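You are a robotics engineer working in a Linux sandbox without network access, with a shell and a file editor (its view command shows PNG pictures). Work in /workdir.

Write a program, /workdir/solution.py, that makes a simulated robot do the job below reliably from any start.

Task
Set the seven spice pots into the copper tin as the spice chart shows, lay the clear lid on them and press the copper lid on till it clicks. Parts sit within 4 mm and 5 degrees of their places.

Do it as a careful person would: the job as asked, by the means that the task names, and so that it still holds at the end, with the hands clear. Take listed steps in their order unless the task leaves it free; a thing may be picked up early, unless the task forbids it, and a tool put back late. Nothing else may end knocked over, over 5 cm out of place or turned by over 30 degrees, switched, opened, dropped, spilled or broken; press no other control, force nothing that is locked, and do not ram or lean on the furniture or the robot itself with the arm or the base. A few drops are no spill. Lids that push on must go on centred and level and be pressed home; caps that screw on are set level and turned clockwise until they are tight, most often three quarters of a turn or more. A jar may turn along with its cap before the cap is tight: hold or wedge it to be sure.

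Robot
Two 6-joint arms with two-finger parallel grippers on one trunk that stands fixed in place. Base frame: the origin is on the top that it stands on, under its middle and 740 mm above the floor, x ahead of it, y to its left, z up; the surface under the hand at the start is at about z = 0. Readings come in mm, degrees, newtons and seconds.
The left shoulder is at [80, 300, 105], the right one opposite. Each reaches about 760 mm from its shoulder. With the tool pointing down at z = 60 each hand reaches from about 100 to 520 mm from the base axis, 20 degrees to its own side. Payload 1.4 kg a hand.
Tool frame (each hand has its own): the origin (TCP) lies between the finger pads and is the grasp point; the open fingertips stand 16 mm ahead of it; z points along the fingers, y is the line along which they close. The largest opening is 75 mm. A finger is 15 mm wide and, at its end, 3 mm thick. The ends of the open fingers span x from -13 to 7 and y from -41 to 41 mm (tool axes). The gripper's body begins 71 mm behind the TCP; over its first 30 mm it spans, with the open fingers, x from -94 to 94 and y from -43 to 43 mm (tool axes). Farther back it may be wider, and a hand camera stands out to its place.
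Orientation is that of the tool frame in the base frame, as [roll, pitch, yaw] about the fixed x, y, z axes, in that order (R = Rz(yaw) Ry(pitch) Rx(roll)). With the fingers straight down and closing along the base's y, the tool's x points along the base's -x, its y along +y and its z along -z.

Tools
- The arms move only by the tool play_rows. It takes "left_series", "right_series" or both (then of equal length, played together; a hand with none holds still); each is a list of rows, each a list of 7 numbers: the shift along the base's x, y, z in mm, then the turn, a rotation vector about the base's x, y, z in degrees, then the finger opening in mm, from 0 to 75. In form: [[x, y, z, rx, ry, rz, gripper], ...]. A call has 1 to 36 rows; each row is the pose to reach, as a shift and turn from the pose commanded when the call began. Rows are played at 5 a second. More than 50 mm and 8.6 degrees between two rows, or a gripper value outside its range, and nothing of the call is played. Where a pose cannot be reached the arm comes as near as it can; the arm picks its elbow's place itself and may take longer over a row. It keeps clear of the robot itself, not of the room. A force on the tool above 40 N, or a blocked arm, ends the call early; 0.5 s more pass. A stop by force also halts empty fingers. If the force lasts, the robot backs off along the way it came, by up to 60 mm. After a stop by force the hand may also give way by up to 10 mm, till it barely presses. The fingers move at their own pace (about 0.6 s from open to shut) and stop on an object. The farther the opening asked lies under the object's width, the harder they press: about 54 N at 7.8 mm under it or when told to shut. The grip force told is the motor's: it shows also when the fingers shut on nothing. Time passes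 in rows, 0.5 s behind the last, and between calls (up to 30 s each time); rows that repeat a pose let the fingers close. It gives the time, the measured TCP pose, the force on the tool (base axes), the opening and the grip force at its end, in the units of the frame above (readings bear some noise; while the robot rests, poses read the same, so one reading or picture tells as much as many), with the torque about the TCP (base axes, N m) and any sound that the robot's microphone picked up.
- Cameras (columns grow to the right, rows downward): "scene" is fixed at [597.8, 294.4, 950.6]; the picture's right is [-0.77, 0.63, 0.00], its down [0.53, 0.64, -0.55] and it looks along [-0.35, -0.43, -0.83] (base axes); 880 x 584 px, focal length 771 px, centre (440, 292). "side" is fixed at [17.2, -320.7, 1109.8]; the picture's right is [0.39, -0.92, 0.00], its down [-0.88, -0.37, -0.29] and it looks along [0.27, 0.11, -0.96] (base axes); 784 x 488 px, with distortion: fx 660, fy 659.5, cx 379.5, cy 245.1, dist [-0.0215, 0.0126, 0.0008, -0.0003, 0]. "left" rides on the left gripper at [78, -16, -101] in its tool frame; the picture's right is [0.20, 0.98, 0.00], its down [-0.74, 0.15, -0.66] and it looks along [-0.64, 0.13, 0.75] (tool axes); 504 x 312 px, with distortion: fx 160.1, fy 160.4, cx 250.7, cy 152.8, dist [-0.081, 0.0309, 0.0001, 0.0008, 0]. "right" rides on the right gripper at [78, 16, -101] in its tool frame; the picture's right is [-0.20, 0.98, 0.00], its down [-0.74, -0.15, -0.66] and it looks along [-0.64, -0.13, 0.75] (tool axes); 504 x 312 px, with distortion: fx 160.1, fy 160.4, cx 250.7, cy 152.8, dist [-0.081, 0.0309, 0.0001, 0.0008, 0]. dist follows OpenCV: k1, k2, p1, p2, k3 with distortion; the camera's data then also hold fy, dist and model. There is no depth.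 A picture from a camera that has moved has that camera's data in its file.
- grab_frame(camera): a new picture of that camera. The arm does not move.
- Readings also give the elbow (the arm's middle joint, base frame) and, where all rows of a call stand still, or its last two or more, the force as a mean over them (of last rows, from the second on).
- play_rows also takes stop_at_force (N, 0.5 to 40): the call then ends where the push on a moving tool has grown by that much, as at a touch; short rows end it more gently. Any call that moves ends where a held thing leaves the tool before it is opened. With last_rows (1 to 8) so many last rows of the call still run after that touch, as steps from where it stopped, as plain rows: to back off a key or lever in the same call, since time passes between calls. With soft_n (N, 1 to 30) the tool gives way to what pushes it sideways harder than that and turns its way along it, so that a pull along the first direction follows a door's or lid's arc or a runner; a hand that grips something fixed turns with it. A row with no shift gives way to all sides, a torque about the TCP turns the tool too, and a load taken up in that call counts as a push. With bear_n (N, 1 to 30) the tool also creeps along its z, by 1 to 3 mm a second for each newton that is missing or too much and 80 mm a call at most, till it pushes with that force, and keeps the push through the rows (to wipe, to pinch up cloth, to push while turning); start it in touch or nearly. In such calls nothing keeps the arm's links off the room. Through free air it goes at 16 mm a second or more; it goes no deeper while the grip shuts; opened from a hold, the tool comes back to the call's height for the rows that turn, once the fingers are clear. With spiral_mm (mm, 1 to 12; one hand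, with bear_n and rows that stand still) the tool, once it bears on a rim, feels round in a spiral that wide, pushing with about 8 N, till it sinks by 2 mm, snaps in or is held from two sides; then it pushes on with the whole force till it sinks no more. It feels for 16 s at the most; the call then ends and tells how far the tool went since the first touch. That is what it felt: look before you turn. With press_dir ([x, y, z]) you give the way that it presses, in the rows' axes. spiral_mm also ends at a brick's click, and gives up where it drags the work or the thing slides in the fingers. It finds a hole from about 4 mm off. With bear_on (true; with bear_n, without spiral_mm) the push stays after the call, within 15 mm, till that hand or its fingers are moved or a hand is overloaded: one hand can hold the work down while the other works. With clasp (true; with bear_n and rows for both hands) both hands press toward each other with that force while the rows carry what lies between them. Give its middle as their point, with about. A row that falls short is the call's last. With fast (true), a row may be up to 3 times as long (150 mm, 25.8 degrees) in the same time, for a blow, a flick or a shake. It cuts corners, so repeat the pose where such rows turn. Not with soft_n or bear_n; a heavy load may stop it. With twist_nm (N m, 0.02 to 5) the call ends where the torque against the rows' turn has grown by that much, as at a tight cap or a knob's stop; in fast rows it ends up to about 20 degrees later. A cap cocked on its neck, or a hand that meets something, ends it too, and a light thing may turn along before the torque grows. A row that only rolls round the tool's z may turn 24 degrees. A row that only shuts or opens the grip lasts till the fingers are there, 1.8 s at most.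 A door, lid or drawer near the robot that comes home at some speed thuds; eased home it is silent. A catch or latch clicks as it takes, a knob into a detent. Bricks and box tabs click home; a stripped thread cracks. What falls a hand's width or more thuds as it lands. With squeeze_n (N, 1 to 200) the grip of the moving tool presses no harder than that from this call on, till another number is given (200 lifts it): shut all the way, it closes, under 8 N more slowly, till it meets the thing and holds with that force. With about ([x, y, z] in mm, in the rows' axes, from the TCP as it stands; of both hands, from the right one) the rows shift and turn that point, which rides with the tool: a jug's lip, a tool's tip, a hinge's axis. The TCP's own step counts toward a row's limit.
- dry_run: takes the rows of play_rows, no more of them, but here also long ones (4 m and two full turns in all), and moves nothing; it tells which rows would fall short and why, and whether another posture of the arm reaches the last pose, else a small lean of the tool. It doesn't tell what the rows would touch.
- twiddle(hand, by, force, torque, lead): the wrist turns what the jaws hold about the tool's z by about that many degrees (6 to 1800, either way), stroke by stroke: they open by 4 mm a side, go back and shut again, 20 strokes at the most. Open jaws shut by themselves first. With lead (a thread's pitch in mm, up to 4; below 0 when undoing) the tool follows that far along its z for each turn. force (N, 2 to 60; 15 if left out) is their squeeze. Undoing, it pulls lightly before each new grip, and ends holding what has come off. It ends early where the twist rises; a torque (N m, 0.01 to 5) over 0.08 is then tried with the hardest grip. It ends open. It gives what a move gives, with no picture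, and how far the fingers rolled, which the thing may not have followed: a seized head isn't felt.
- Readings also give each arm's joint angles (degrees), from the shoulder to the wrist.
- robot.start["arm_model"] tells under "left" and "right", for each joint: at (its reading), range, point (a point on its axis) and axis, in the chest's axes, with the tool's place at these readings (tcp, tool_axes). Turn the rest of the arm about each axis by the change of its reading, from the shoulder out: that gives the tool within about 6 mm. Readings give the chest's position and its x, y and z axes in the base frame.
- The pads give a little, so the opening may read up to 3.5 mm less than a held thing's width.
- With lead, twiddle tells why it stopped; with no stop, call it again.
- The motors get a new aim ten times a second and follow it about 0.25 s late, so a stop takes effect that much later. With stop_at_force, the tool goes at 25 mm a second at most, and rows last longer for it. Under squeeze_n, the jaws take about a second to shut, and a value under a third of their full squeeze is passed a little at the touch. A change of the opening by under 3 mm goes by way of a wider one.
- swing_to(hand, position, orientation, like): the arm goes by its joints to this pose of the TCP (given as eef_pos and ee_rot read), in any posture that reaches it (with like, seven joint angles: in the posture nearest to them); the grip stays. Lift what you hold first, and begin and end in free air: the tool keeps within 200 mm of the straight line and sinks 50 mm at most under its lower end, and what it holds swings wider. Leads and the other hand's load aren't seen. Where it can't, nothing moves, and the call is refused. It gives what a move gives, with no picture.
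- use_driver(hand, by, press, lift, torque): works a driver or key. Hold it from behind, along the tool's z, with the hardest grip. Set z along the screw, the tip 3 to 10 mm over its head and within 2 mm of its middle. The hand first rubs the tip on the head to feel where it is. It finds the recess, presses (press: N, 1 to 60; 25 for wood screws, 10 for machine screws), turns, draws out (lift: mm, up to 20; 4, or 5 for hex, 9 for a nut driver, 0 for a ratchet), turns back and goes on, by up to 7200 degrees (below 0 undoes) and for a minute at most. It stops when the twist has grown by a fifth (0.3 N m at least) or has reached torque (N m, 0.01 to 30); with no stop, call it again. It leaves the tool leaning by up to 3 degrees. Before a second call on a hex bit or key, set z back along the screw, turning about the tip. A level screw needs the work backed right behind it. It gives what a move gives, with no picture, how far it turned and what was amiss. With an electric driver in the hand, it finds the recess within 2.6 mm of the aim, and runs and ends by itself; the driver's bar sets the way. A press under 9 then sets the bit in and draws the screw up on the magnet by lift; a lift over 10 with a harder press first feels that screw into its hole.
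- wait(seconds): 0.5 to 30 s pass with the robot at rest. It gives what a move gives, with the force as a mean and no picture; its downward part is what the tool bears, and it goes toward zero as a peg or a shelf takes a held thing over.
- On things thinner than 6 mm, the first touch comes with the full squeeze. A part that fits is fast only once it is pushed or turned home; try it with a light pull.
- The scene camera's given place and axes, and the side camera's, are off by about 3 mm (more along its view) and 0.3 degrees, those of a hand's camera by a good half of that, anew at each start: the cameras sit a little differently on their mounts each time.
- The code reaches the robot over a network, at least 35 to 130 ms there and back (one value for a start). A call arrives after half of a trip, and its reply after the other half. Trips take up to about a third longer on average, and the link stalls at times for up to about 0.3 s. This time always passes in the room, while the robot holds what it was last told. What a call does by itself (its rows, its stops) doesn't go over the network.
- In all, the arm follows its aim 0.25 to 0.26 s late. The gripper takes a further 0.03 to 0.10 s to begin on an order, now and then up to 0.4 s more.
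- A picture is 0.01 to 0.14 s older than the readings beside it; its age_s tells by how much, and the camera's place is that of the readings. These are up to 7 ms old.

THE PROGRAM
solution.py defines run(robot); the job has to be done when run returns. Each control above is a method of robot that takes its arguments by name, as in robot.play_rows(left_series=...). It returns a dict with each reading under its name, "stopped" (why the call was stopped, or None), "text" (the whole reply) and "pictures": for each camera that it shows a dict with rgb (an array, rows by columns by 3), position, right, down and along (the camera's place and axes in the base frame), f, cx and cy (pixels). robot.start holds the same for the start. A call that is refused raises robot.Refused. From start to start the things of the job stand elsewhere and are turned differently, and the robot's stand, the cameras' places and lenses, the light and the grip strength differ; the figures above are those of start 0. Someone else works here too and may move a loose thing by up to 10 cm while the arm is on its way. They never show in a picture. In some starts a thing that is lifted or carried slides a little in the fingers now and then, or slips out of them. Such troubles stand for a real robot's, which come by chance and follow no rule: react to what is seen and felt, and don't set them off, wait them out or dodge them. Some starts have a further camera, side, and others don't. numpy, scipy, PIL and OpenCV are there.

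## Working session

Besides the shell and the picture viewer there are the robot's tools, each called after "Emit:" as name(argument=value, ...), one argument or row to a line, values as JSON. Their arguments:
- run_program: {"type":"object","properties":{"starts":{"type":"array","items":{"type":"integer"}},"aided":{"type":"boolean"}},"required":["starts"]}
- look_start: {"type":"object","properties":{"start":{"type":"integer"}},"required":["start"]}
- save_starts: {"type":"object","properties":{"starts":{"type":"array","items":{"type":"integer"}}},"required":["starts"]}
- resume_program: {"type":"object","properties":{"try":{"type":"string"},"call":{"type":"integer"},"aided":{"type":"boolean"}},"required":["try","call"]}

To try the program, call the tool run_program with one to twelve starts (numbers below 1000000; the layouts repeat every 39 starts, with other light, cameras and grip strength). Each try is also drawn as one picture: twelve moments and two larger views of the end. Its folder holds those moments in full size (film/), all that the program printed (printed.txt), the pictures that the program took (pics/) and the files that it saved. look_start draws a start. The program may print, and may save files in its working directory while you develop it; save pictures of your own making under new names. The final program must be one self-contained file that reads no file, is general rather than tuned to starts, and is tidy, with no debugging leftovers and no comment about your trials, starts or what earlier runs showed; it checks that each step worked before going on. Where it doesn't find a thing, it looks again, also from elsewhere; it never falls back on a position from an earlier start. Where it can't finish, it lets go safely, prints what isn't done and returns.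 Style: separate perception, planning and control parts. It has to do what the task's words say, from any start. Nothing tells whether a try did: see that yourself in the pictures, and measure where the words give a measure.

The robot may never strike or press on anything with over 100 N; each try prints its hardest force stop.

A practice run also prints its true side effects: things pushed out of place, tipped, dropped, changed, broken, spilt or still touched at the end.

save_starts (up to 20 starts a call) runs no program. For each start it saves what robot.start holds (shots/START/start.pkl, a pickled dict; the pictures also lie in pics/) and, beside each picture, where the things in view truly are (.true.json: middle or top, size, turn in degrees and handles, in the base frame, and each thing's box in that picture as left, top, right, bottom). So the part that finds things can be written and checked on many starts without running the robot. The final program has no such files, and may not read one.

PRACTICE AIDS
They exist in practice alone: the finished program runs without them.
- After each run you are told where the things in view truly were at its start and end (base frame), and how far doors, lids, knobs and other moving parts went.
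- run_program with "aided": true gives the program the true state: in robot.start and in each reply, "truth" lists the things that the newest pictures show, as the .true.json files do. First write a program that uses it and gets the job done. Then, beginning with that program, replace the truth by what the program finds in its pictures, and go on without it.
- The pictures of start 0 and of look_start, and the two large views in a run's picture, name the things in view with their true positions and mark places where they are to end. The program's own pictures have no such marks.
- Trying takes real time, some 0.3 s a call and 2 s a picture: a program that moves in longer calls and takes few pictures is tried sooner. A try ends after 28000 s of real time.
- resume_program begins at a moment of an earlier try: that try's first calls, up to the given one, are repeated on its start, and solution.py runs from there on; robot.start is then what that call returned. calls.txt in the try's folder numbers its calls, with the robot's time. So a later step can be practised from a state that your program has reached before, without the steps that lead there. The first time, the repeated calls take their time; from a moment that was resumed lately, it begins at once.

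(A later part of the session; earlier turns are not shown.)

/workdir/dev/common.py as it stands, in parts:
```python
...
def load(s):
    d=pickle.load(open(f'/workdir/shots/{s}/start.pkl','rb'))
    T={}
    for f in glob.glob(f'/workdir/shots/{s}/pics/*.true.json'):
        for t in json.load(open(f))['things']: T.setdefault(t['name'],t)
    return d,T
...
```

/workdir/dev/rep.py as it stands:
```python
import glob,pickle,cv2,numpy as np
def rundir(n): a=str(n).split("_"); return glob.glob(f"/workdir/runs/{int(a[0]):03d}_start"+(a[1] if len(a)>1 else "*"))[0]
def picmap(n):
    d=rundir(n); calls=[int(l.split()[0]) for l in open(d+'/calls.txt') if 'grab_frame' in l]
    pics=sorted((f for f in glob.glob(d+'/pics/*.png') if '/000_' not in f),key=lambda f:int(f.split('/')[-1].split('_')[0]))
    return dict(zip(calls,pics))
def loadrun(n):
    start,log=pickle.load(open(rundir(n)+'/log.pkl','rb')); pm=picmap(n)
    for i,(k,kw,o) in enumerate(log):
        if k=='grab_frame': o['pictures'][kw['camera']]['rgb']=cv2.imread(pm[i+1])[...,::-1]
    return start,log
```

View /workdir/start0/pics/000_side.png

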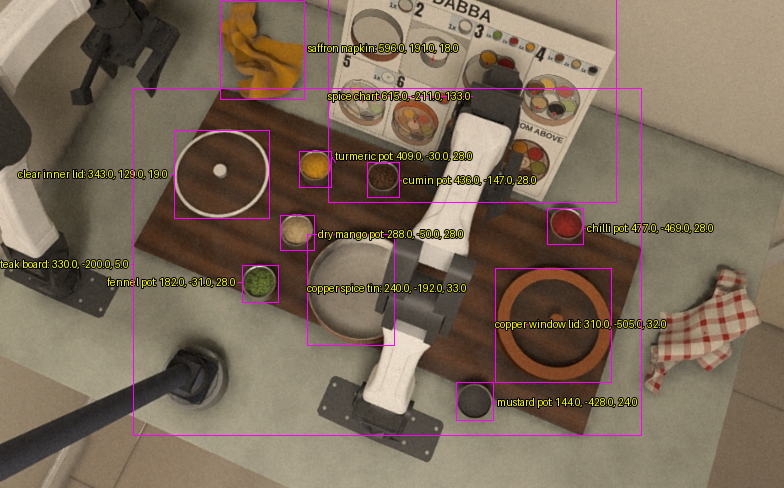

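Emit:
run_program(
  starts=[1,7,8,9,14,15,16,17,18,20,22,24],
  aided=true,
)

```text
start 1: the program ran to its end; ended at 362 s after 297 calls; force stops 0; side effects: none; picture: runs/028_start1/film.png
truly, at the start (base frame, mm): copper spice tin middle [178.0, -13.0, 33.0], turned 95.0 degrees; salt pot middle [337.0, 18.0, 28.0], turned -168.0 degrees; turmeric pot middle [446.0, -51.0, 28.0], turned -170.0 degrees; chilli pot middle [427.0, -131.0, 28.0], turned 95.0 degrees; fennel pot middle [133.0, 177.0, 18.0], turned 95.0 degrees; mustard pot middle [124.0, -166.0, 18.0], turned 177.0 degrees; dry mango pot middle [255.0, 176.0, 28.0], turned -13.0 degrees; cumin pot middle [185.0, -257.0, 28.0], turned 145.0 degrees; clear inner lid middle [275.0, 345.0, 19.0], turned 64.0 degrees; copper window lid middle [387.0, -310.0, 32.0], turned 75.0 degrees; saffron napkin middle [596.0, 391.0, 18.0], its own corners [[677.0, 476.0, 1.0], [582.0, 444.0, 1.0], [526.0, 393.0, 1.0], [648.0, 309.0, 2.0]], 30% lying open; red checked tea towel middle [409.0, -545.0, 27.0], its own corners [[535.0, -581.0, 5.0], [433.0, -544.0, 1.0], [270.0, -505.0, 3.0], [407.0, -472.0, 1.0]], 18% lying open; teak board middle [330.0, 0.0, 5.0], turned -90.0 degrees; spice chart middle [612.0, 10.0, 133.0], turned -90.0 degrees
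truly, at the end (base frame, mm): copper spice tin middle [178.0, -13.0, 33.0], turned 94.0 degrees; salt pot middle [178.0, -13.0, 32.0], turned -149.0 degrees; turmeric pot middle [228.0, 16.0, 32.0], turned -97.0 degrees; chilli pot middle [229.0, -43.0, 32.0], turned -68.0 degrees; fennel pot middle [179.0, -70.0, 32.0], turned 77.0 degrees; mustard pot middle [127.0, -42.0, 32.0], turned 177.0 degrees; dry mango pot middle [127.0, 17.0, 32.0], turned 77.0 degrees; cumin pot middle [179.0, 43.0, 32.0], turned -101.0 degrees; clear inner lid middle [178.0, -14.0, 59.0], turned -14.0 degrees; copper window lid middle [178.0, -13.0, 69.0], turned 141.0 degrees; red checked tea towel middle [409.0, -545.0, 27.0], its own corners [[535.0, -581.0, 5.0], [433.0, -544.0, 1.0], [270.0, -505.0, 3.0], [407.0, -472.0, 1.0]], 18% lying open; teak board middle [330.0, 0.0, 5.0], turned -90.0 degrees; saffron napkin middle [596.0, 391.0, 18.0], its own corners [[677.0, 476.0, 1.0], [582.0, 444.0, 1.0], [526.0, 393.0, 1.0], [648.0, 309.0, 2.0]], 30% lying open; spice chart middle [612.0, 10.0, 133.0], turned -90.0 degrees
salt: it is no longer under the hand
real 414 cpu 41

start 7: the program ran to its end; ended at 534 s after 377 calls; force stops 0; side effects: none; picture: runs/028_start7/film.png
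truly, at the start (base frame, mm): copper spice tin middle [290.0, 0.0, 33.0], turned -90.0 degrees; salt pot middle [214.0, -343.0, 28.0], turned 134.0 degrees; turmeric pot middle [448.0, 193.0, 28.0], turned 117.0 degrees; chilli pot middle [142.0, -139.0, 24.0], turned 145.0 degrees; fennel pot middle [114.0, -6.0, 18.0], turned -177.0 degrees; mustard pot middle [235.0, -221.0, 28.0], turned 141.0 degrees; dry mango pot middle [438.0, 28.0, 28.0], turned -160.0 degrees; cumin pot middle [372.0, -150.0, 28.0], turned -90.0 degrees; clear inner lid middle [268.0, 324.0, 19.0], turned 47.0 degrees; copper window lid middle [392.0, -304.0, 32.0], turned -90.0 degrees; saffron napkin middle [596.0, 391.0, 18.0], its own corners [[677.0, 476.0, 1.0], [582.0, 444.0, 1.0], [526.0, 393.0, 1.0], [648.0, 309.0, 2.0]], 30% lying open; red checked tea towel middle [409.0, -545.0, 27.0], its own corners [[535.0, -581.0, 5.0], [433.0, -544.0, 1.0], [270.0, -505.0, 3.0], [407.0, -472.0, 1.0]], 18% lying open; teak board middle [330.0, 0.0, 5.0], turned -90.0 degrees; spice chart middle [618.0, -16.0, 133.0], turned -91.0 degrees
truly, at the end (base frame, mm): copper spice tin middle [290.0, 0.0, 33.0], turned -90.0 degrees; salt pot middle [295.0, -246.0, 37.0], turned 68.0 degrees; turmeric pot middle [448.0, 193.0, 28.0], turned 117.0 degrees; chilli pot middle [142.0, -139.0, 24.0], turned 145.0 degrees; fennel pot middle [114.0, -6.0, 18.0], turned -177.0 degrees; mustard pot middle [235.0, -221.0, 28.0], turned 141.0 degrees; dry mango pot middle [438.0, 28.0, 28.0], turned -160.0 degrees; cumin pot middle [372.0, -150.0, 28.0], turned -90.0 degrees; clear inner lid middle [268.0, 324.0, 19.0], turned 47.0 degrees; copper window lid middle [392.0, -304.0, 32.0], turned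 -90.0 degrees; red checked tea towel middle [409.0, -545.0, 27.0], its own corners [[535.0, -581.0, 5.0], [433.0, -544.0, 1.0], [270.0, -505.0, 3.0], [407.0, -472.0, 1.0]], 18% lying open; teak board middle [330.0, 0.0, 5.0], turned -90.0 degrees; saffron napkin middle [596.0, 391.0, 18.0], its own corners [[677.0, 476.0, 1.0], [582.0, 444.0, 1.0], [526.0, 393.0, 1.0], [648.0, 309.0, 2.0]], 30% lying open
salt: it slipped out of the fingers
Stopped, not found: salt. Not done: salt, fennel, chilli, turmeric, cumin, dry mango, mustard, clear lid, copper lid.
real 617 cpu 129

start 8: the program ran to its end; ended at 420 s after 330 calls; force stops 0; side effects: none; picture: runs/028_start8/film.png
truly, at the start (base frame, mm): copper spice tin middle [290.0, 100.0, 33.0], turned -90.0 degrees; salt pot middle [173.0, -168.0, 28.0], turned -96.0 degrees; turmeric pot middle [433.0, 168.0, 28.0], turned 169.0 degrees; chilli pot middle [469.0, -48.0, 28.0], turned -176.0 degrees; fennel pot middle [110.0, 145.0, 18.0], turned 28.0 degrees; mustard pot middle [114.0, -14.0, 18.0], turned 143.0 degrees; dry mango pot middle [242.0, 264.0, 28.0], turned 35.0 degrees; cumin pot middle [205.0, -39.0, 28.0], turned 169.0 degrees; clear inner lid middle [303.0, 439.0, 19.0], turned 83.0 degrees; copper window lid middle [324.0, -205.0, 32.0], turned -94.0 degrees; red checked tea towel middle [409.0, -445.0, 27.0], its own corners [[535.0, -481.0, 5.0], [433.0, -444.0, 1.0], [270.0, -405.0, 3.0], [407.0, -372.0, 1.0]], 18% lying open; teak board middle [330.0, 100.0, 5.0], turned -90.0 degrees; saffron napkin middle [596.0, 491.0, 18.0], its own corners [[677.0, 576.0, 1.0], [582.0, 544.0, 1.0], [526.0, 493.0, 1.0], [648.0, 409.0, 2.0]], 30% lying open; spice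 chart middle [624.0, 77.0, 133.0], turned -90.0 degrees
truly, at the end (base frame, mm): copper spice tin middle [290.0, 100.0, 33.0], turned -90.0 degrees; salt pot middle [291.0, 99.0, 32.0], turned -60.0 degrees; turmeric pot middle [342.0, 129.0, 32.0], turned 151.0 degrees; chilli pot middle [341.0, 71.0, 32.0], turned 178.0 degrees; fennel pot middle [290.0, 43.0, 32.0], turned 107.0 degrees; mustard pot middle [239.0, 71.0, 32.0], turned 4.0 degrees; dry mango pot middle [240.0, 130.0, 32.0], turned 132.0 degrees; cumin pot middle [291.0, 159.0, 32.0], turned -96.0 degrees; clear inner lid middle [291.0, 99.0, 59.0], turned 12.0 degrees; copper window lid middle [290.0, 100.0, 69.0], turned -16.0 degrees; red checked tea towel middle [409.0, -445.0, 27.0], its own corners [[535.0, -481.0, 5.0], [433.0, -444.0, 1.0], [270.0, -405.0, 3.0], [407.0, -372.0, 1.0]], 18% lying open; teak board middle [330.0, 100.0, 5.0], turned -90.0 degrees; saffron napkin middle [596.0, 491.0, 18.0], its own corners [[677.0, 576.0, 1.0], [582.0, 544.0, 1.0], [526.0, 493.0, 1.0], [648.0, 409.0, 2.0]], 30% lying open
real 470 cpu 47

start 9: the program ran to its end; ended at 373 s after 304 calls; force stops 0; side effects: none; picture: runs/028_start9/film.png
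truly, at the start (base frame, mm): copper spice tin middle [290.0, -100.0, 33.0], turned -90.0 degrees; salt pot middle [457.0, -378.0, 28.0], turned 66.0 degrees; turmeric pot middle [372.0, 50.0, 28.0], turned -90.0 degrees; chilli pot middle [308.0, -234.0, 28.0], turned 3.0 degrees; fennel pot middle [291.0, 55.0, 28.0], turned 108.0 degrees; mustard pot middle [104.0, -77.0, 18.0], turned -87.0 degrees; dry mango pot middle [460.0, -78.0, 28.0], turned -68.0 degrees; cumin pot middle [433.0, -174.0, 28.0], turned 79.0 degrees; clear inner lid middle [268.0, 247.0, 19.0], turned 123.0 degrees; copper window lid middle [310.0, -405.0, 32.0], turned -90.0 degrees; saffron napkin middle [596.0, 291.0, 18.0], its own corners [[677.0, 376.0, 1.0], [582.0, 344.0, 1.0], [526.0, 293.0, 1.0], [648.0, 209.0, 2.0]], 30% lying open; teak board middle [330.0, -100.0, 5.0], turned -90.0 degrees; spice chart middle [619.0, -140.0, 133.0], turned -90.0 degrees; red checked tea towel middle [409.0, -645.0, 27.0], its own corners [[535.0, -681.0, 5.0], [433.0, -644.0, 1.0], [270.0, -605.0, 3.0], [407.0, -572.0, 1.0]], 18% lying open
truly, at the end (base frame, mm): copper spice tin middle [290.0, -100.0, 33.0], turned -90.0 degrees; salt pot middle [290.0, -100.0, 32.0], turned 114.0 degrees; turmeric pot middle [341.0, -72.0, 32.0], turned -36.0 degrees; chilli pot middle [339.0, -129.0, 32.0], turned 69.0 degrees; fennel pot middle [290.0, -159.0, 32.0], turned -168.0 degrees; mustard pot middle [239.0, -129.0, 32.0], turned -177.0 degrees; dry mango pot middle [239.0, -71.0, 32.0], turned -115.0 degrees; cumin pot middle [289.0, -43.0, 32.0], turned -113.0 degrees; clear inner lid middle [290.0, -101.0, 59.0], turned 112.0 degrees; copper window lid middle [290.0, -100.0, 69.0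], turned -24.0 degrees; red checked tea towel middle [409.0, -645.0, 27.0], its own corners [[535.0, -681.0, 5.0], [433.0, -644.0, 1.0], [270.0, -605.0, 3.0], [407.0, -572.0, 1.0]], 18% lying open; saffron napkin middle [596.0, 291.0, 18.0], its own corners [[677.0, 376.0, 1.0], [582.0, 344.0, 1.0], [526.0, 293.0, 1.0], [648.0, 209.0, 2.0]], 30% lying open; teak board middle [330.0, -100.0, 5.0], turned -90.0 degrees
clear lid: it slipped out of the fingers
real 436 cpu 39

start 14: the program ran to its end; ended at 370 s after 290 calls; force stops 0; side effects: none; picture: runs/028_start14/film.png
truly, at the start (base frame, mm): copper spice tin middle [290.0, 0.0, 33.0], turned -90.0 degrees; salt pot middle [345.0, -162.0, 28.0], turned 169.0 degrees; turmeric pot middle [436.0, 98.0, 28.0], turned -71.0 degrees; chilli pot middle [463.0, -223.0, 28.0], turned -106.0 degrees; fennel pot middle [111.0, -27.0, 18.0], turned -179.0 degrees; mustard pot middle [137.0, -171.0, 23.0], turned -110.0 degrees; dry mango pot middle [185.0, 140.0, 28.0], turned -5.0 degrees; cumin pot middle [449.0, -116.0, 28.0], turned -38.0 degrees; clear inner lid middle [310.0, 384.0, 19.0], turned -76.0 degrees; copper window lid middle [310.0, -305.0, 32.0], turned -90.0 degrees; saffron napkin middle [596.0, 391.0, 18.0], its own corners [[677.0, 476.0, 1.0], [582.0, 444.0, 1.0], [526.0, 393.0, 1.0], [648.0, 309.0, 2.0]], 30% lying open; red checked tea towel middle [409.0, -545.0, 27.0], its own corners [[535.0, -581.0, 5.0], [433.0, -544.0, 1.0], [270.0, -505.0, 3.0], [407.0, -472.0, 1.0]], 18% lying open; teak board middle [330.0, 0.0, 5.0], turned -90.0 degrees; spice chart middle [614.0, 26.0, 133.0], turned -91.0 degrees
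truly, at the end (base frame, mm): copper spice tin middle [290.0, 0.0, 33.0], turned -90.0 degrees; salt pot middle [291.0, -1.0, 32.0], turned -163.0 degrees; turmeric pot middle [341.0, 29.0, 32.0], turned -142.0 degrees; chilli pot middle [341.0, -29.0, 32.0], turned -53.0 degrees; fennel pot middle [292.0, -59.0, 32.0], turned 73.0 degrees; mustard pot middle [239.0, -29.0, 32.0], turned 52.0 degrees; dry mango pot middle [240.0, 30.0, 32.0], turned 127.0 degrees; cumin pot middle [292.0, 58.0, 32.0], turned 118.0 degrees; clear inner lid middle [290.0, -1.0, 59.0], turned -149.0 degrees; copper window lid middle [290.0, 0.0, 69.0], turned -24.0 degrees; red checked tea towel middle [409.0, -545.0, 27.0], its own corners [[535.0, -581.0, 5.0], [433.0, -544.0, 1.0], [270.0, -505.0, 3.0], [407.0, -472.0, 1.0]], 18% lying open; teak board middle [330.0, 0.0, 5.0], turned -90.0 degrees; saffron napkin middle [596.0, 391.0, 18.0], its own corners [[677.0, 476.0, 1.0], [582.0, 444.0, 1.0], [526.0, 393.0, 1.0], [648.0, 309.0, 2.0]], 30% lying open; spice chart middle [614.0, 26.0, 133.0], turned -91.0 degrees
salt: it is no longer under the hand
real 418 cpu 37

start 15: the program ran to its end; ended at 396 s after 321 calls; force stops 0; side effects: none; picture: runs/028_start15/film.png
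truly, at the start (base frame, mm): copper spice tin middle [290.0, 0.0, 33.0], turned -90.0 degrees; salt pot middle [288.0, -150.0, 28.0], turned -90.0 degrees; turmeric pot middle [444.0, 92.0, 28.0], turned -150.0 degrees; chilli pot middle [431.0, -5.0, 28.0], turned 21.0 degrees; fennel pot middle [137.0, 217.0, 23.0], turned 125.0 degrees; mustard pot middle [147.0, -141.0, 25.0], turned 117.0 degrees; dry mango pot middle [288.0, 150.0, 28.0], turned -90.0 degrees; cumin pot middle [449.0, -254.0, 28.0], turned 85.0 degrees; clear inner lid middle [342.0, 368.0, 19.0], turned -3.0 degrees; copper window lid middle [310.0, -305.0, 32.0], turned -90.0 degrees; saffron napkin middle [596.0, 391.0, 18.0], its own corners [[677.0, 476.0, 1.0], [582.0, 444.0, 1.0], [526.0, 393.0, 1.0], [648.0, 309.0, 2.0]], 30% lying open; red checked tea towel middle [409.0, -545.0, 27.0], its own corners [[535.0, -581.0, 5.0], [433.0, -544.0, 1.0], [270.0, -505.0, 3.0], [407.0, -472.0, 1.0]], 18% lying open; teak board middle [330.0, 0.0, 5.0], turned -90.0 degrees; spice chart middle [625.0, 1.0, 133.0], turned -90.0 degrees
truly, at the end (base frame, mm): copper spice tin middle [290.0, 0.0, 33.0], turned -90.0 degrees; salt pot middle [290.0, 0.0, 32.0], turned -48.0 degrees; turmeric pot middle [340.0, 29.0, 32.0], turned 138.0 degrees; chilli pot middle [341.0, -29.0, 32.0], turned 9.0 degrees; fennel pot middle [291.0, -56.0, 32.0], turned -143.0 degrees; mustard pot middle [240.0, -29.0, 32.0], turned 148.0 degrees; dry mango pot middle [240.0, 30.0, 32.0], turned 37.0 degrees; cumin pot middle [290.0, 58.0, 32.0], turned -97.0 degrees; clear inner lid middle [290.0, -1.0, 59.0], turned -69.0 degrees; copper window lid middle [290.0, 0.0, 69.0], turned -12.0 degrees; red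 checked tea towel middle [409.0, -545.0, 27.0], its own corners [[535.0, -581.0, 5.0], [433.0, -544.0, 1.0], [270.0, -505.0, 3.0], [407.0, -472.0, 1.0]], 18% lying open; teak board middle [330.0, 0.0, 5.0], turned -90.0 degrees; saffron napkin middle [596.0, 391.0, 18.0], its own corners [[677.0, 476.0, 1.0], [582.0, 444.0, 1.0], [526.0, 393.0, 1.0], [648.0, 309.0, 2.0]], 30% lying open
dry mango: it slipped out of the fingers
real 445 cpu 40

start 16: the program ran to its end; ended at 387 s after 322 calls; force stops 0; side effects: none; picture: runs/028_start16/film.png
truly, at the start (base frame, mm): copper spice tin middle [290.0, 100.0, 33.0], turned -90.0 degrees; salt pot middle [247.0, -43.0, 28.0], turned 110.0 degrees; turmeric pot middle [140.0, 32.0, 23.0], turned -127.0 degrees; chilli pot middle [462.0, -177.0, 28.0], turned -179.0 degrees; fennel pot middle [304.0, 242.0, 28.0], turned -100.0 degrees; mustard pot middle [436.0, 55.0, 28.0], turned 20.0 degrees; dry mango pot middle [447.0, 182.0, 28.0], turned 170.0 degrees; cumin pot middle [116.0, -68.0, 18.0], turned -30.0 degrees; clear inner lid middle [369.0, 438.0, 19.0], turned -72.0 degrees; copper window lid middle [310.0, -205.0, 32.0], turned -90.0 degrees; red checked tea towel middle [409.0, -445.0, 27.0], its own corners [[535.0, -481.0, 5.0], [433.0, -444.0, 1.0], [270.0, -405.0, 3.0], [407.0, -372.0, 1.0]], 18% lying open; teak board middle [330.0, 100.0, 5.0], turned -90.0 degrees; spice chart middle [611.0, 128.0, 133.0], turned -90.0 degrees; saffron napkin middle [596.0, 491.0, 18.0], its own corners [[677.0, 576.0, 1.0], [582.0, 544.0, 1.0], [526.0, 493.0, 1.0], [648.0, 409.0, 2.0]], 30% lying open
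truly, at the end (base frame, mm): copper spice tin middle [290.0, 100.0, 33.0], turned -90.0 degrees; salt pot middle [290.0, 101.0, 32.0], turned 129.0 degrees; turmeric pot middle [340.0, 129.0, 32.0], turned -105.0 degrees; chilli pot middle [341.0, 71.0, 32.0], turned -132.0 degrees; fennel pot middle [290.0, 44.0, 32.0], turned -70.0 degrees; mustard pot middle [239.0, 71.0, 32.0], turned 35.0 degrees; dry mango pot middle [239.0, 131.0, 32.0], turned -122.0 degrees; cumin pot middle [289.0, 159.0, 32.0], turned 29.0 degrees; clear inner lid middle [291.0, 99.0, 59.0], turned -138.0 degrees; copper window lid middle [290.0, 100.0, 69.0], turned -12.0 degrees; red checked tea towel middle [409.0, -445.0, 27.0], its own corners [[535.0, -481.0, 5.0], [433.0, -444.0, 1.0], [270.0, -405.0, 3.0], [407.0, -372.0, 1.0]], 18% lying open; teak board middle [330.0, 100.0, 5.0], turned -90.0 degrees; saffron napkin middle [596.0, 491.0, 18.0], its own corners [[677.0, 576.0, 1.0], [582.0, 544.0, 1.0], [526.0, 493.0, 1.0], [648.0, 409.0, 2.0]], 30% lying open; spice chart middle [611.0, 128.0, 133.0], turned -90.0 degrees
mustard: it slipped out of the fingers
real 441 cpu 44

start 17: the program ran to its end; ended at 445 s after 351 calls; force stops 0; side effects: none; picture: runs/028_start17/film.png
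truly, at the start (base frame, mm): copper spice tin middle [290.0, -100.0, 33.0], turned -90.0 degrees; salt pot middle [457.0, 2.0, 28.0], turned -12.0 degrees; turmeric pot middle [169.0, 160.0, 28.0], turned -42.0 degrees; chilli pot middle [457.0, -380.0, 28.0], turned 113.0 degrees; fennel pot middle [374.0, 46.0, 28.0], turned -70.0 degrees; mustard pot middle [351.0, -237.0, 28.0], turned -101.0 degrees; dry mango pot middle [116.0, 39.0, 18.0], turned 145.0 degrees; cumin pot middle [142.0, -124.0, 24.0], turned 71.0 degrees; clear inner lid middle [310.0, 200.0, 19.0], turned -90.0 degrees; copper window lid middle [310.0, -405.0, 32.0], turned -90.0 degrees; saffron napkin middle [596.0, 291.0, 18.0], its own corners [[677.0, 376.0, 1.0], [582.0, 344.0, 1.0], [526.0, 293.0, 1.0], [648.0, 209.0, 2.0]], 30% lying open; teak board middle [330.0, -100.0, 5.0], turned -90.0 degrees; spice chart middle [617.0, -53.0, 133.0], turned -89.0 degrees; red checked tea towel middle [409.0, -645.0, 27.0], its own corners [[535.0, -681.0, 5.0], [433.0, -644.0, 1.0], [270.0, -605.0, 3.0], [407.0, -572.0, 1.0]], 18% lying open
truly, at the end (base frame, mm): copper spice tin middle [290.0, -100.0, 33.0], turned -90.0 degrees; salt pot middle [291.0, -100.0, 32.0], turned -11.0 degrees; turmeric pot middle [341.0, -70.0, 32.0], turned -54.0 degrees; chilli pot middle [341.0, -130.0, 32.0], turned -169.0 degrees; fennel pot middle [291.0, -158.0, 32.0], turned 24.0 degrees; mustard pot middle [238.0, -128.0, 32.0], turned 7.0 degrees; dry mango pot middle [240.0, -71.0, 32.0], turned 146.0 degrees; cumin pot middle [291.0, -41.0, 32.0], turned 137.0 degrees; clear inner lid middle [289.0, -101.0, 59.0], turned -90.0 degrees; copper window lid middle [290.0, -100.0, 69.0],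 turned -19.0 degrees; red checked tea towel middle [409.0, -645.0, 27.0], its own corners [[535.0, -681.0, 5.0], [433.0, -644.0, 1.0], [270.0, -605.0, 3.0], [407.0, -572.0, 1.0]], 18% lying open; saffron napkin middle [596.0, 291.0, 18.0], its own corners [[677.0, 376.0, 1.0], [582.0, 344.0, 1.0], [526.0, 293.0, 1.0], [648.0, 209.0, 2.0]], 30% lying open; teak board middle [330.0, -100.0, 5.0], turned -90.0 degrees
fennel: it slipped out of the fingers
copper lid: it slipped out of the fingers
real 477 cpu 43

start 18: the program ran to its end; ended at 385 s after 295 calls; force stops 0; side effects: none; picture: runs/028_start18/film.png
truly, at the start (base frame, mm): copper spice tin middle [290.0, 0.0, 33.0], turned -90.0 degrees; salt pot middle [133.0, -136.0, 18.0], turned 90.0 degrees; turmeric pot middle [121.0, 48.0, 18.0], turned -6.0 degrees; chilli pot middle [395.0, -148.0, 28.0], turned -84.0 degrees; fennel pot middle [152.0, 152.0, 26.0], turned -135.0 degrees; mustard pot middle [254.0, 136.0, 28.0], turned 92.0 degrees; dry mango pot middle [440.0, 141.0, 28.0], turned 27.0 degrees; cumin pot middle [459.0, 52.0, 28.0], turned 100.0 degrees; clear inner lid middle [250.0, 337.0, 19.0], turned -67.0 degrees; copper window lid middle [234.0, -322.0, 32.0], turned 97.0 degrees; saffron napkin middle [596.0, 391.0, 18.0], its own corners [[677.0, 476.0, 1.0], [582.0, 444.0, 1.0], [526.0, 393.0, 1.0], [648.0, 309.0, 2.0]], 30% lying open; red checked tea towel middle [409.0, -545.0, 27.0], its own corners [[535.0, -581.0, 5.0], [433.0, -544.0, 1.0], [270.0, -505.0, 3.0], [407.0, -472.0, 1.0]], 18% lying open; teak board middle [330.0, 0.0, 5.0], turned -90.0 degrees; spice chart middle [622.0, -3.0, 133.0], turned -90.0 degrees
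truly, at the end (base frame, mm): copper spice tin middle [290.0, 0.0, 33.0], turned -90.0 degrees; salt pot middle [290.0, -1.0, 32.0], turned 84.0 degrees; turmeric pot middle [257.0, 31.0, 41.0], turned 47.0 degrees; chilli pot middle [340.0, -30.0, 32.0], turned -30.0 degrees; fennel pot middle [290.0, -59.0, 32.0], turned -168.0 degrees; mustard pot middle [254.0, 136.0, 28.0], turned 92.0 degrees; dry mango pot middle [440.0, 141.0, 28.0], turned 27.0 degrees; cumin pot middle [459.0, 52.0, 28.0], turned 100.0 degrees; clear inner lid middle [250.0, 337.0, 19.0], turned -67.0 degrees; copper window lid middle [234.0, -322.0, 32.0], turned 97.0 degrees; red checked tea towel middle [409.0, -545.0, 27.0], its own corners [[535.0, -581.0, 5.0], [433.0, -544.0, 1.0], [270.0, -505.0, 3.0], [407.0, -472.0, 1.0]], 18% lying open; teak board middle [330.0, 0.0, 5.0], turned -90.0 degrees; saffron napkin middle [596.0, 391.0, 18.0], its own corners [[677.0, 476.0, 1.0], [582.0, 444.0, 1.0], [526.0, 393.0, 1.0], [648.0, 309.0, 2.0]], 30% lying open
turmeric: it slipped out of the fingers
turmeric: it slipped out of the fingers
Stopped, not found: turmeric. Not done: turmeric, cumin, dry mango, mustard, clear lid, copper lid.
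real 449 cpu 65

start 20: the program ran to its end; ended at 394 s after 319 calls; force stops 0; side effects: none; picture: runs/028_start20/film.png
truly, at the start (base frame, mm): copper spice tin middle [274.0, -88.0, 33.0], turned -91.0 degrees; salt pot middle [416.0, -119.0, 28.0], turned -73.0 degrees; turmeric pot middle [112.0, -91.0, 18.0], turned 82.0 degrees; chilli pot middle [445.0, -208.0, 28.0], turned 76.0 degrees; fennel pot middle [377.0, 76.0, 28.0], turned -175.0 degrees; mustard pot middle [112.0, 47.0, 18.0], turned 123.0 degrees; dry mango pot middle [314.0, -272.0, 28.0], turned -106.0 degrees; cumin pot middle [195.0, -367.0, 28.0], turned -43.0 degrees; clear inner lid middle [308.0, 287.0, 19.0], turned 159.0 degrees; copper window lid middle [391.0, -425.0, 32.0], turned -89.0 degrees; saffron napkin middle [595.0, 292.0, 18.0], its own corners [[679.0, 376.0, 1.0], [582.0, 344.0, 1.0], [517.0, 292.0, 1.0], [646.0, 208.0, 3.0]], 29% lying open; teak board middle [314.0, -88.0, 5.0], turned -91.0 degrees; spice chart middle [611.0, -64.0, 133.0], turned -93.0 degrees; red checked tea towel middle [409.0, -645.0, 27.0], its own corners [[535.0, -681.0, 5.0], [433.0, -644.0, 1.0], [270.0, -605.0, 3.0], [407.0, -572.0, 1.0]], 18% lying open
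truly, at the end (base frame, mm): copper spice tin middle [274.0, -88.0, 33.0], turned -91.0 degrees; salt pot middle [276.0, -87.0, 32.0], turned -54.0 degrees; turmeric pot middle [325.0, -58.0, 32.0], turned 10.0 degrees; chilli pot middle [325.0, -117.0, 32.0], turned 119.0 degrees; fennel pot middle [275.0, -146.0, 32.0], turned -146.0 degrees; mustard pot middle [224.0, -117.0, 32.0], turned 44.0 degrees; dry mango pot middle [225.0, -59.0, 32.0], turned -29.0 degrees; cumin pot middle [274.0, -30.0, 32.0], turned 121.0 degrees; clear inner lid middle [275.0, -89.0, 59.0], turned 106.0 degrees; copper window lid middle [274.0, -88.0, 69.0], turned -20.0 degrees; red checked tea towel middle [409.0, -645.0, 27.0], its own corners [[535.0, -681.0, 5.0], [433.0, -644.0, 1.0], [270.0, -605.0, 3.0], [407.0, -572.0, 1.0]], 18% lying open; saffron napkin middle [595.0, 292.0, 18.0], its own corners [[679.0, 376.0, 1.0], [582.0, 344.0, 1.0], [517.0, 292.0, 1.0], [646.0, 208.0, 3.0]], 29% lying open; teak board middle [314.0, -88.0, 5.0], turned -91.0 degrees
turmeric: it slipped out of the fingers
cumin: it slipped out of the fingers
copper lid: it slipped out of the fingers
real 442 cpu 41

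start 22: the program ran to its end; ended at 351 s after 293 calls; force stops 0; side effects: none; picture: runs/028_start22/film.png
truly, at the start (base frame, mm): copper spice tin middle [290.0, -100.0, 33.0], turned -90.0 degrees; salt pot middle [128.0, -76.0, 18.0], turned -120.0 degrees; turmeric pot middle [339.0, 114.0, 28.0], turned 92.0 degrees; chilli pot middle [461.0, -181.0, 28.0], turned -75.0 degrees; fennel pot middle [245.0, 115.0, 28.0], turned 168.0 degrees; mustard pot middle [296.0, -246.0, 28.0], turned -161.0 degrees; dry mango pot middle [463.0, 80.0, 28.0], turned -107.0 degrees; cumin pot middle [372.0, -250.0, 28.0], turned -90.0 degrees; clear inner lid middle [263.0, 277.0, 19.0], turned 86.0 degrees; copper window lid middle [310.0, -405.0, 32.0], turned -90.0 degrees; saffron napkin middle [596.0, 291.0, 18.0], its own corners [[677.0, 376.0, 1.0], [582.0, 344.0, 1.0], [526.0, 293.0, 1.0], [648.0, 209.0, 2.0]], 30% lying open; teak board middle [330.0, -100.0, 5.0], turned -90.0 degrees; blue board middle [455.0, -300.0, -142.0], turned -90.0 degrees; spice chart middle [624.0, -59.0, 133.0], turned -91.0 degrees; red checked tea towel middle [409.0, -645.0, 27.0], its own corners [[535.0, -681.0, 5.0], [433.0, -644.0, 1.0], [270.0, -605.0, 3.0], [407.0, -572.0, 1.0]], 18% lying open
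truly, at the end (base frame, mm): copper spice tin middle [290.0, -100.0, 33.0], turned -90.0 degrees; salt pot middle [290.0, -99.0, 32.0], turned -156.0 degrees; turmeric pot middle [341.0, -71.0, 32.0], turned 37.0 degrees; chilli pot middle [341.0, -129.0, 32.0], turned -33.0 degrees; fennel pot middle [289.0, -159.0, 32.0], turned -155.0 degrees; mustard pot middle [239.0, -129.0, 32.0], turned -53.0 degrees; dry mango pot middle [241.0, -72.0, 32.0], turned -29.0 degrees; cumin pot middle [289.0, -42.0, 32.0], turned 102.0 degrees; clear inner lid middle [291.0, -100.0, 59.0], turned 8.0 degrees; copper window lid middle [290.0, -100.0, 69.0], turned -24.0 degrees; red checked tea towel middle [409.0, -645.0, 27.0], its own corners [[535.0, -681.0, 5.0], [433.0, -644.0, 1.0], [270.0, -605.0, 3.0], [407.0, -572.0, 1.0]], 18% lying open; saffron napkin middle [596.0, 291.0, 18.0], its own corners [[677.0, 376.0, 1.0], [582.0, 344.0, 1.0], [526.0, 293.0, 1.0], [648.0, 209.0, 2.0]], 30% lying open; teak board middle [330.0, -100.0, 5.0], turned -90.0 degrees; blue board middle [455.0, -300.0, -142.0], turned -90.0 degrees
real 390 cpu 36

start 24: the program ran to its end; ended at 453 s after 362 calls; force stops 0; side effects: none; picture: runs/028_start24/film.png
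truly, at the start (base frame, mm): copper spice tin middle [290.0, 50.0, 33.0], turned -90.0 degrees; salt pot middle [288.0, -100.0, 28.0], turned -90.0 degrees; turmeric pot middle [459.0, 178.0, 28.0], turned 164.0 degrees; chilli pot middle [463.0, -154.0, 28.0], turned 67.0 degrees; fennel pot middle [190.0, 192.0, 28.0], turned -162.0 degrees; mustard pot middle [118.0, 29.0, 18.0], turned -155.0 degrees; dry mango pot middle [453.0, 58.0, 28.0], turned 171.0 degrees; cumin pot middle [468.0, -29.0, 28.0], turned -95.0 degrees; clear inner lid middle [329.0, 406.0, 19.0], turned 63.0 degrees; copper window lid middle [236.0, -260.0, 32.0], turned -9.0 degrees; red checked tea towel middle [409.0, -495.0, 27.0], its own corners [[535.0, -531.0, 5.0], [433.0, -494.0, 1.0], [270.0, -455.0, 3.0], [407.0, -422.0, 1.0]], 18% lying open; saffron napkin middle [596.0, 441.0, 18.0], its own corners [[677.0, 526.0, 1.0], [582.0, 494.0, 1.0], [526.0, 443.0, 1.0], [648.0, 359.0, 2.0]], 30% lying open; teak board middle [330.0, 50.0, 5.0], turned -90.0 degrees; spice chart middle [610.0, 50.0, 133.0], turned -90.0 degrees
truly, at the end (base frame, mm): copper spice tin middle [290.0, 50.0, 33.0], turned -90.0 degrees; salt pot middle [290.0, 49.0, 32.0], turned -6.0 degrees; turmeric pot middle [341.0, 79.0, 32.0], turned 122.0 degrees; chilli pot middle [340.0, 22.0, 32.0], turned 98.0 degrees; fennel pot middle [290.0, -8.0, 32.0], turned -117.0 degrees; mustard pot middle [239.0, 21.0, 32.0], turned 138.0 degrees; dry mango pot middle [239.0, 81.0, 32.0], turned -72.0 degrees; cumin pot middle [291.0, 108.0, 32.0], turned 19.0 degrees; clear inner lid middle [290.0, 49.0, 59.0], turned -9.0 degrees; copper window lid middle [290.0, 50.0, 69.0], turned 87.0 degrees; red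 checked tea towel middle [409.0, -495.0, 27.0], its own corners [[535.0, -531.0, 5.0], [433.0, -494.0, 1.0], [270.0, -455.0, 3.0], [407.0, -422.0, 1.0]], 18% lying open; teak board middle [330.0, 50.0, 5.0], turned -90.0 degrees; saffron napkin middle [596.0, 441.0, 18.0], its own corners [[677.0, 526.0, 1.0], [582.0, 494.0, 1.0], [526.0, 443.0, 1.0], [648.0, 359.0, 2.0]], 30% lying open
cumin: it slipped out of the fingers
dry mango: it slipped out of the fingers
real 486 cpu 49
```

```bash
cd /workdir/dev && python3 ev.py 28 | grep -v "heard: snap'\]\|STANCE" | cut -c1-150 | uniq | head -70
```

```text
start1 err [0.  1.6 1.1 0.4 2.4 1.1 0.6]
    29 LOST {'salt'}
    29 SETBACK it is no longer under the hand
    100 PUSH fennel right dir [-0.6 -0.8] est [1.  2.2] true [1.  2.2] => est [0.2 0.5] true [1.  1.2]
start14 err [1.4 2.2 0.6 0.6 2.  1.  0.6]
    30 LOST {'salt'}
    30 SETBACK it is no longer under the hand
start15 err [0.  2.4 0.6 0.4 0.2 1.  0.4]
    185 PUSH chilli left dir [-0.8 -0.6] est [2.4 1.3] true [1.6 1.1] => est [0.6 0. ] true [0.6 0.1]
    198 SETBACK it slipped out of the fingers
    269 PUSH fennel right dir [-1.   0.2] est [2.5 1.3] true [2.  1.2] => est [1.2 1.1] true [1.  1.2]
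start16 err [1.  2.2 0.6 0.4 1.3 2.  0.6]
    160 PUSH turmeric left dir [ 0.2 -1. ] est [-0.5  2.5] true [-0.4  0.9] => est [-0.4 -0.1] true [-0.4 -0.1]
    230 SETBACK it slipped out of the fingers
start17 err [1.  1.  1.1 1.1 1.3 0.4 1.9]
    7 LOST {'salt'}
    67 SETBACK it slipped out of the fingers
    151 PUSH salt right dir [-1.  -0.2] est [2.4 0.4] true [3. 0.] => est [0.5 1.5] true [1. 0.]
    324 SETBACK it slipped out of the fingers
start18 err [  1.    0.8   1.   83.4 169.1 229.5 165.7]
    7 LOST {'cumin'}
    136 SETBACK it slipped out of the fingers
    155 SETBACK it slipped out of the fingers
start20 err [2.2 1.  0.6 1.1 0.2 1.4 0.4]
    117 SETBACK it slipped out of the fingers
    163 SETBACK it slipped out of the fingers
    293 SETBACK it slipped out of the fingers
start22 err [1.  1.3 0.6 0.6 1.  1.8 0.6]
start24 err [1.  0.2 1.2 0.6 1.  2.  0.6]
    174 PUSH turmeric left dir [ 0.2 -1. ] est [0.2 3. ] true [0.6 0.9] => est [0.3 0.2] true [ 0.6 -0.1]
    189 SETBACK it slipped out of the fingers
    242 SETBACK it slipped out of the fingers
start7 err [246.1 183.6 226.8 196.1 223.8 198.4 192. ]
    37 SETBACK it slipped out of the fingers
    128 PLAN none salt
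    130 LOST {'salt'}
    238 LOST {'salt'}
start8 err [1.4 1.2 0.6 1.6 1.3 1.  0.6]
    23 LOST {'salt'}
start9 err [0.  0.8 1.4 1.3 1.6 0.6 0.6]
    3 LOST {'dry mango'}
    7 LOST {'dry mango'}
    248 SETBACK it slipped out of the fingers
```

```bash
cd /workdir/dev && cat tt.py v.py | head -40; awk '$1>=29 && $1<=42' ../runs/028_start7/log.txt | grep '^  '| cut -c1-230; grep "NEW salt\|PLAN.*salt" ../runs/028_start7/log.txt | grep -o "^ *[0-9]* look [a-z]*\|NEW salt \[[^]]*\]\|PLAN.*"; python3 tt.py 28_7 36 42; echo; awk '$1>=132 && $1<=158' ../runs/028_start18/log.txt | grep '^  ' | grep "look\|stopped\|n[0-9][0-9] " | cut -c1-230; python3 tt.py 28_18 153 158
```

```text
# truth timeline: tt.py RUN a b
import sys,pickle,numpy as np
from rep import *
start,log=pickle.load(open(rundir(sys.argv[1])+'/log.pkl','rb')); a,b=map(int,sys.argv[2:4]); T={}
for i,(k,kw,o) in enumerate(log,1):
    ch=[]
    for t in o.get('truth',[]):
        if 'pot' in t['name'] or 'tin' in t['name']:
            c=np.array(t['centre'])
            if t['name'] in T and np.abs(c-T[t['name']]).max()>0: ch.append(f"{t['name'][:4]}{(c-T[t['name']]).astype(int)}")
            T[t['name']]=c
    if a<=i<=b: print(i,k[:4],len(o.get('truth',[])),*ch)
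import sys
from rep import *
pm=picmap(sys.argv[1]); out=sys.argv[2]; sc=float(sys.argv[3]); cols=int(sys.argv[4]); ims=[]
for n in sys.argv[5:]:
    f=pm[int(n)]; im=cv2.imread(f)
    if sc<0 and im.shape[1]==504: im=cv2.resize(im[30:230,112:392],None,fx=-sc,fy=-sc,interpolation=cv2.INTER_CUBIC)
    else: im=cv2.resize(im,(int(504*sc),int(312*sc)),interpolation=cv2.INTER_CUBIC)
    cv2.putText(im,n+' '+f.split('_')[-1][:-4],(5,15),0,0.5,(0,255,255),1); ims.append(im)
while len(ims)%cols: ims.append(0*ims[0])
cv2.imwrite('/workdir/pics/'+out+'.png',np.vstack([np.hstack(ims[i:i+cols]) for i in range(0,len(ims),cols)]))
  29 look right sal 
  30 t42.4 r n6 [ -1.5  -0.2 -23.3  -0.    0.1  -0.   75. ] stop16.0 [217.8, -342.5, 52.3] F [-0.2, -0.5, 1.8] w 75.0 
  31 t44.0 r n2 [0. 0. 0. 0. 0. 0. 0.] [217.8, -342.5, 51.9] F [0.6, -0.3, -0.2] w 54.2 
  32 t45.4 r n4 [ 0.1  0.1 12.   0.   0.  -0.   0. ] [217.2, -344.0, 62.5] F [0.3, 0.5, -2.4] w 54.2 
  33 t47.1 r n6 [ 0.9  1.8 49.4  0.1  0.2  0.2  0. ] [217.3, -340.4, 111.8] F [0.9, -0.9, -1.7] w 54.2 
  34 look right sal  held [ 0.3 -0.  -6.4 10.1 -0. ] off [ -74.9 -342.6   56.6] tilt 0.1 ERR [ 1.1 -0.7  0.6] ttilt 0
  35 t49.9 r n15 [ 70.  340.1   1.1   1.3  -0.2  72.1   0. ] [296.8, -168.4, 113.1] F [1.7, 0.4, 0.4] w 0.0 ['stopped in row 9 (right hand): the held thing left the tool']
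  36 t50.8 r n2 [ 0. -0.  5.  0.  0.  0.  0.] [296.7, -167.5, 117.4] F [-0.3, 0.1, -0.7] w 0.0 
  37 t52.1 r n2 [ 0.  0.  0.  0.  0.  0. 75.] [296.4, -167.0, 117.5] F [0.6, -0.2, 0.0] w 74.7 
  38 t56.0 r n16 [20.7 10.1  6.5  6.5  7.9 96.8 75. ] [316.6, -158.3, 125.1] F [-1.6, -0.6, -0.2] w 74.7 
  39 look right cle,cop,cum,tin 
  40 look scene cle,cop,cum,fen,mus 
  41 look side chi,dry,fen,mus,tin,tur 
  42 t59.2 r n3 [ 2.4 46.7 -1.   0.2  0.4  6.3 75. ] [319.5, -113.2, 123.5] F [1.0, 1.1, 1.2] w 74.7 
  0 look scene
NEW salt [ 214.3 -345.2   46.     0.     0. ]
PLAN salt [ 213.  -347.1   46.     0.     0. ] right cost 0.0 lean 10 open 75 q [-22. -24. 139.  64. 100.  80.] 
  128 look scene
NEW salt [114.  306.7  42.8  -3.6   1.7]
PLAN none salt
  236 look scene
NEW salt [ 97.4 469.4  36.   -0.   -0. ]
PLAN salt [ 97.4 469.4  36.   -0.   -0. ] left cost 0.0 lean 0 open 75 q [-62. -23. 142.  61.  90. -98.] 
36 play 14
37 play 14
38 play 14
39 grab 14
40 grab 14
41 grab 14
42 play 13

  134 t170.8 l n7 [ 0.5  1.9 57.7 -0.  -0.  -0.   0. ] [118.0, 48.0, 114.6] F [-0.9, 2.0, -0.6] w 0.0 ['stopped in row 7 (left hand): the held thing left the tool']
  138 look left chi,cum,mus,sal,tin,tur NEW turmeric [99.8 49.6 35.7  0.9  1.3] 
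  139 t180.9 l n14 [146.4 298.   57.   -7.1 -12.7  85.3  75. ] [269.4, 319.5, 185.3] F [-0.8, -0.2, -0.9] w 75.2 
  140 t184.8 r n16 [-176.5  485.6  -65.6    2.1   -4.5   26.9   75. ] [89.8, 57.8, 119.9] F [0.4, -1.5, -1.0] w 75.2 
  141 look right cle,fen,tin,tur 
  144 look right tur 
  152 look right cle,fen,mus,sal,tur  held [ 1.5 -0.1 -7.  19.6  0. ] off [-239.5   16.6   57.7] tilt 1.0 ERR [0.2 0.6 0.7] ttilt 0
  153 t200.0 r n11 [246.6 -21.4  -2.2  -3.   -2.3  47.4   0. ] [327.5, 50.8, 122.7] F [-1.1, -2.1, -0.6] w 0.0 ['stopped in row 11 (right hand): the held thing left the tool']
  157 look right chi,cle,dry,mus,sal,tin 
  158 look scene chi,cle,cop,cum,mus,tin 
153 play 13 turm[156 -14 -48]
154 play 13
155 play 13
156 play 13
157 grab 13
158 grab 13
```

```bash
cd /workdir/dev && python3 v.py 28_7 a 1.4 2 39 41 && python3 v.py 28_18 b 1.4 2 157 158 && python3 - <<'E'
import cv2,numpy as np,pickle
cv2.imwrite('/workdir/pics/c.png',np.vstack([cv2.imread('/workdir/pics/a.png'),cv2.imread('/workdir/pics/b.png')]))
for r,i,n in (('028_start7',39,'salt pot'),('028_start18',157,'turmeric pot')):
    st,log=pickle.load(open(f'/workdir/runs/{r}/log.pkl','rb'))
    print([t for t in log[i-1][2]['truth'] if t['name']==n]); print(log[i-5][2]['text'][-420:])
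E
```

```text
[{'name': 'salt pot', 'centre': [295.0, -246.0, 37.0], 'size': [56.0, 55.0, 36.0], 'yaw': 68.0, 'tilt': 87, 'foot_top_z': [-3.0, 77.0]}]
0.03]
right_gripper_width: 0.0
right_gripper_force: 40.9
right_joint angles: [24.7, 0.0, 0.0, 106.3, 74.8, 98.0, 93.6]
right_elbow: [78.0, -292.1, 369.0]
right joints allow a turn about the tool's z of: [20.0, -220.0]
chest position: [0.1, -0.1, 105.0]
chest axes: [[1.0, 0.0, 0.0], [0.0, 1.0, 0.0], [0.0, 0.0, 1.0]]
stopped in row 9 (right hand): the held thing left the tool; the commanded pose is now the measured one
[{'name': 'turmeric pot', 'centre': [257.0, 31.0, 41.0], 'size': [56.0, 55.0, 36.0], 'yaw': 47.0, 'tilt': 86, 'foot_top_z': [8.0, 73.0]}]
]
right_gripper_width: 0.0
right_gripper_force: 46.1
right_joint angles: [53.8, 26.9, 0.0, 72.0, 59.1, 96.1, 12.6]
right_elbow: [143.0, -187.1, 340.0]
right joints allow a turn about the tool's z of: [100.0, -130.0]
chest position: [-0.0, -0.1, 105.1]
chest axes: [[1.0, 0.0, 0.0], [0.0, 1.0, 0.0], [0.0, 0.0, 1.0]]
stopped in row 11 (right hand): the held thing left the tool; the commanded pose is now the measured one
```

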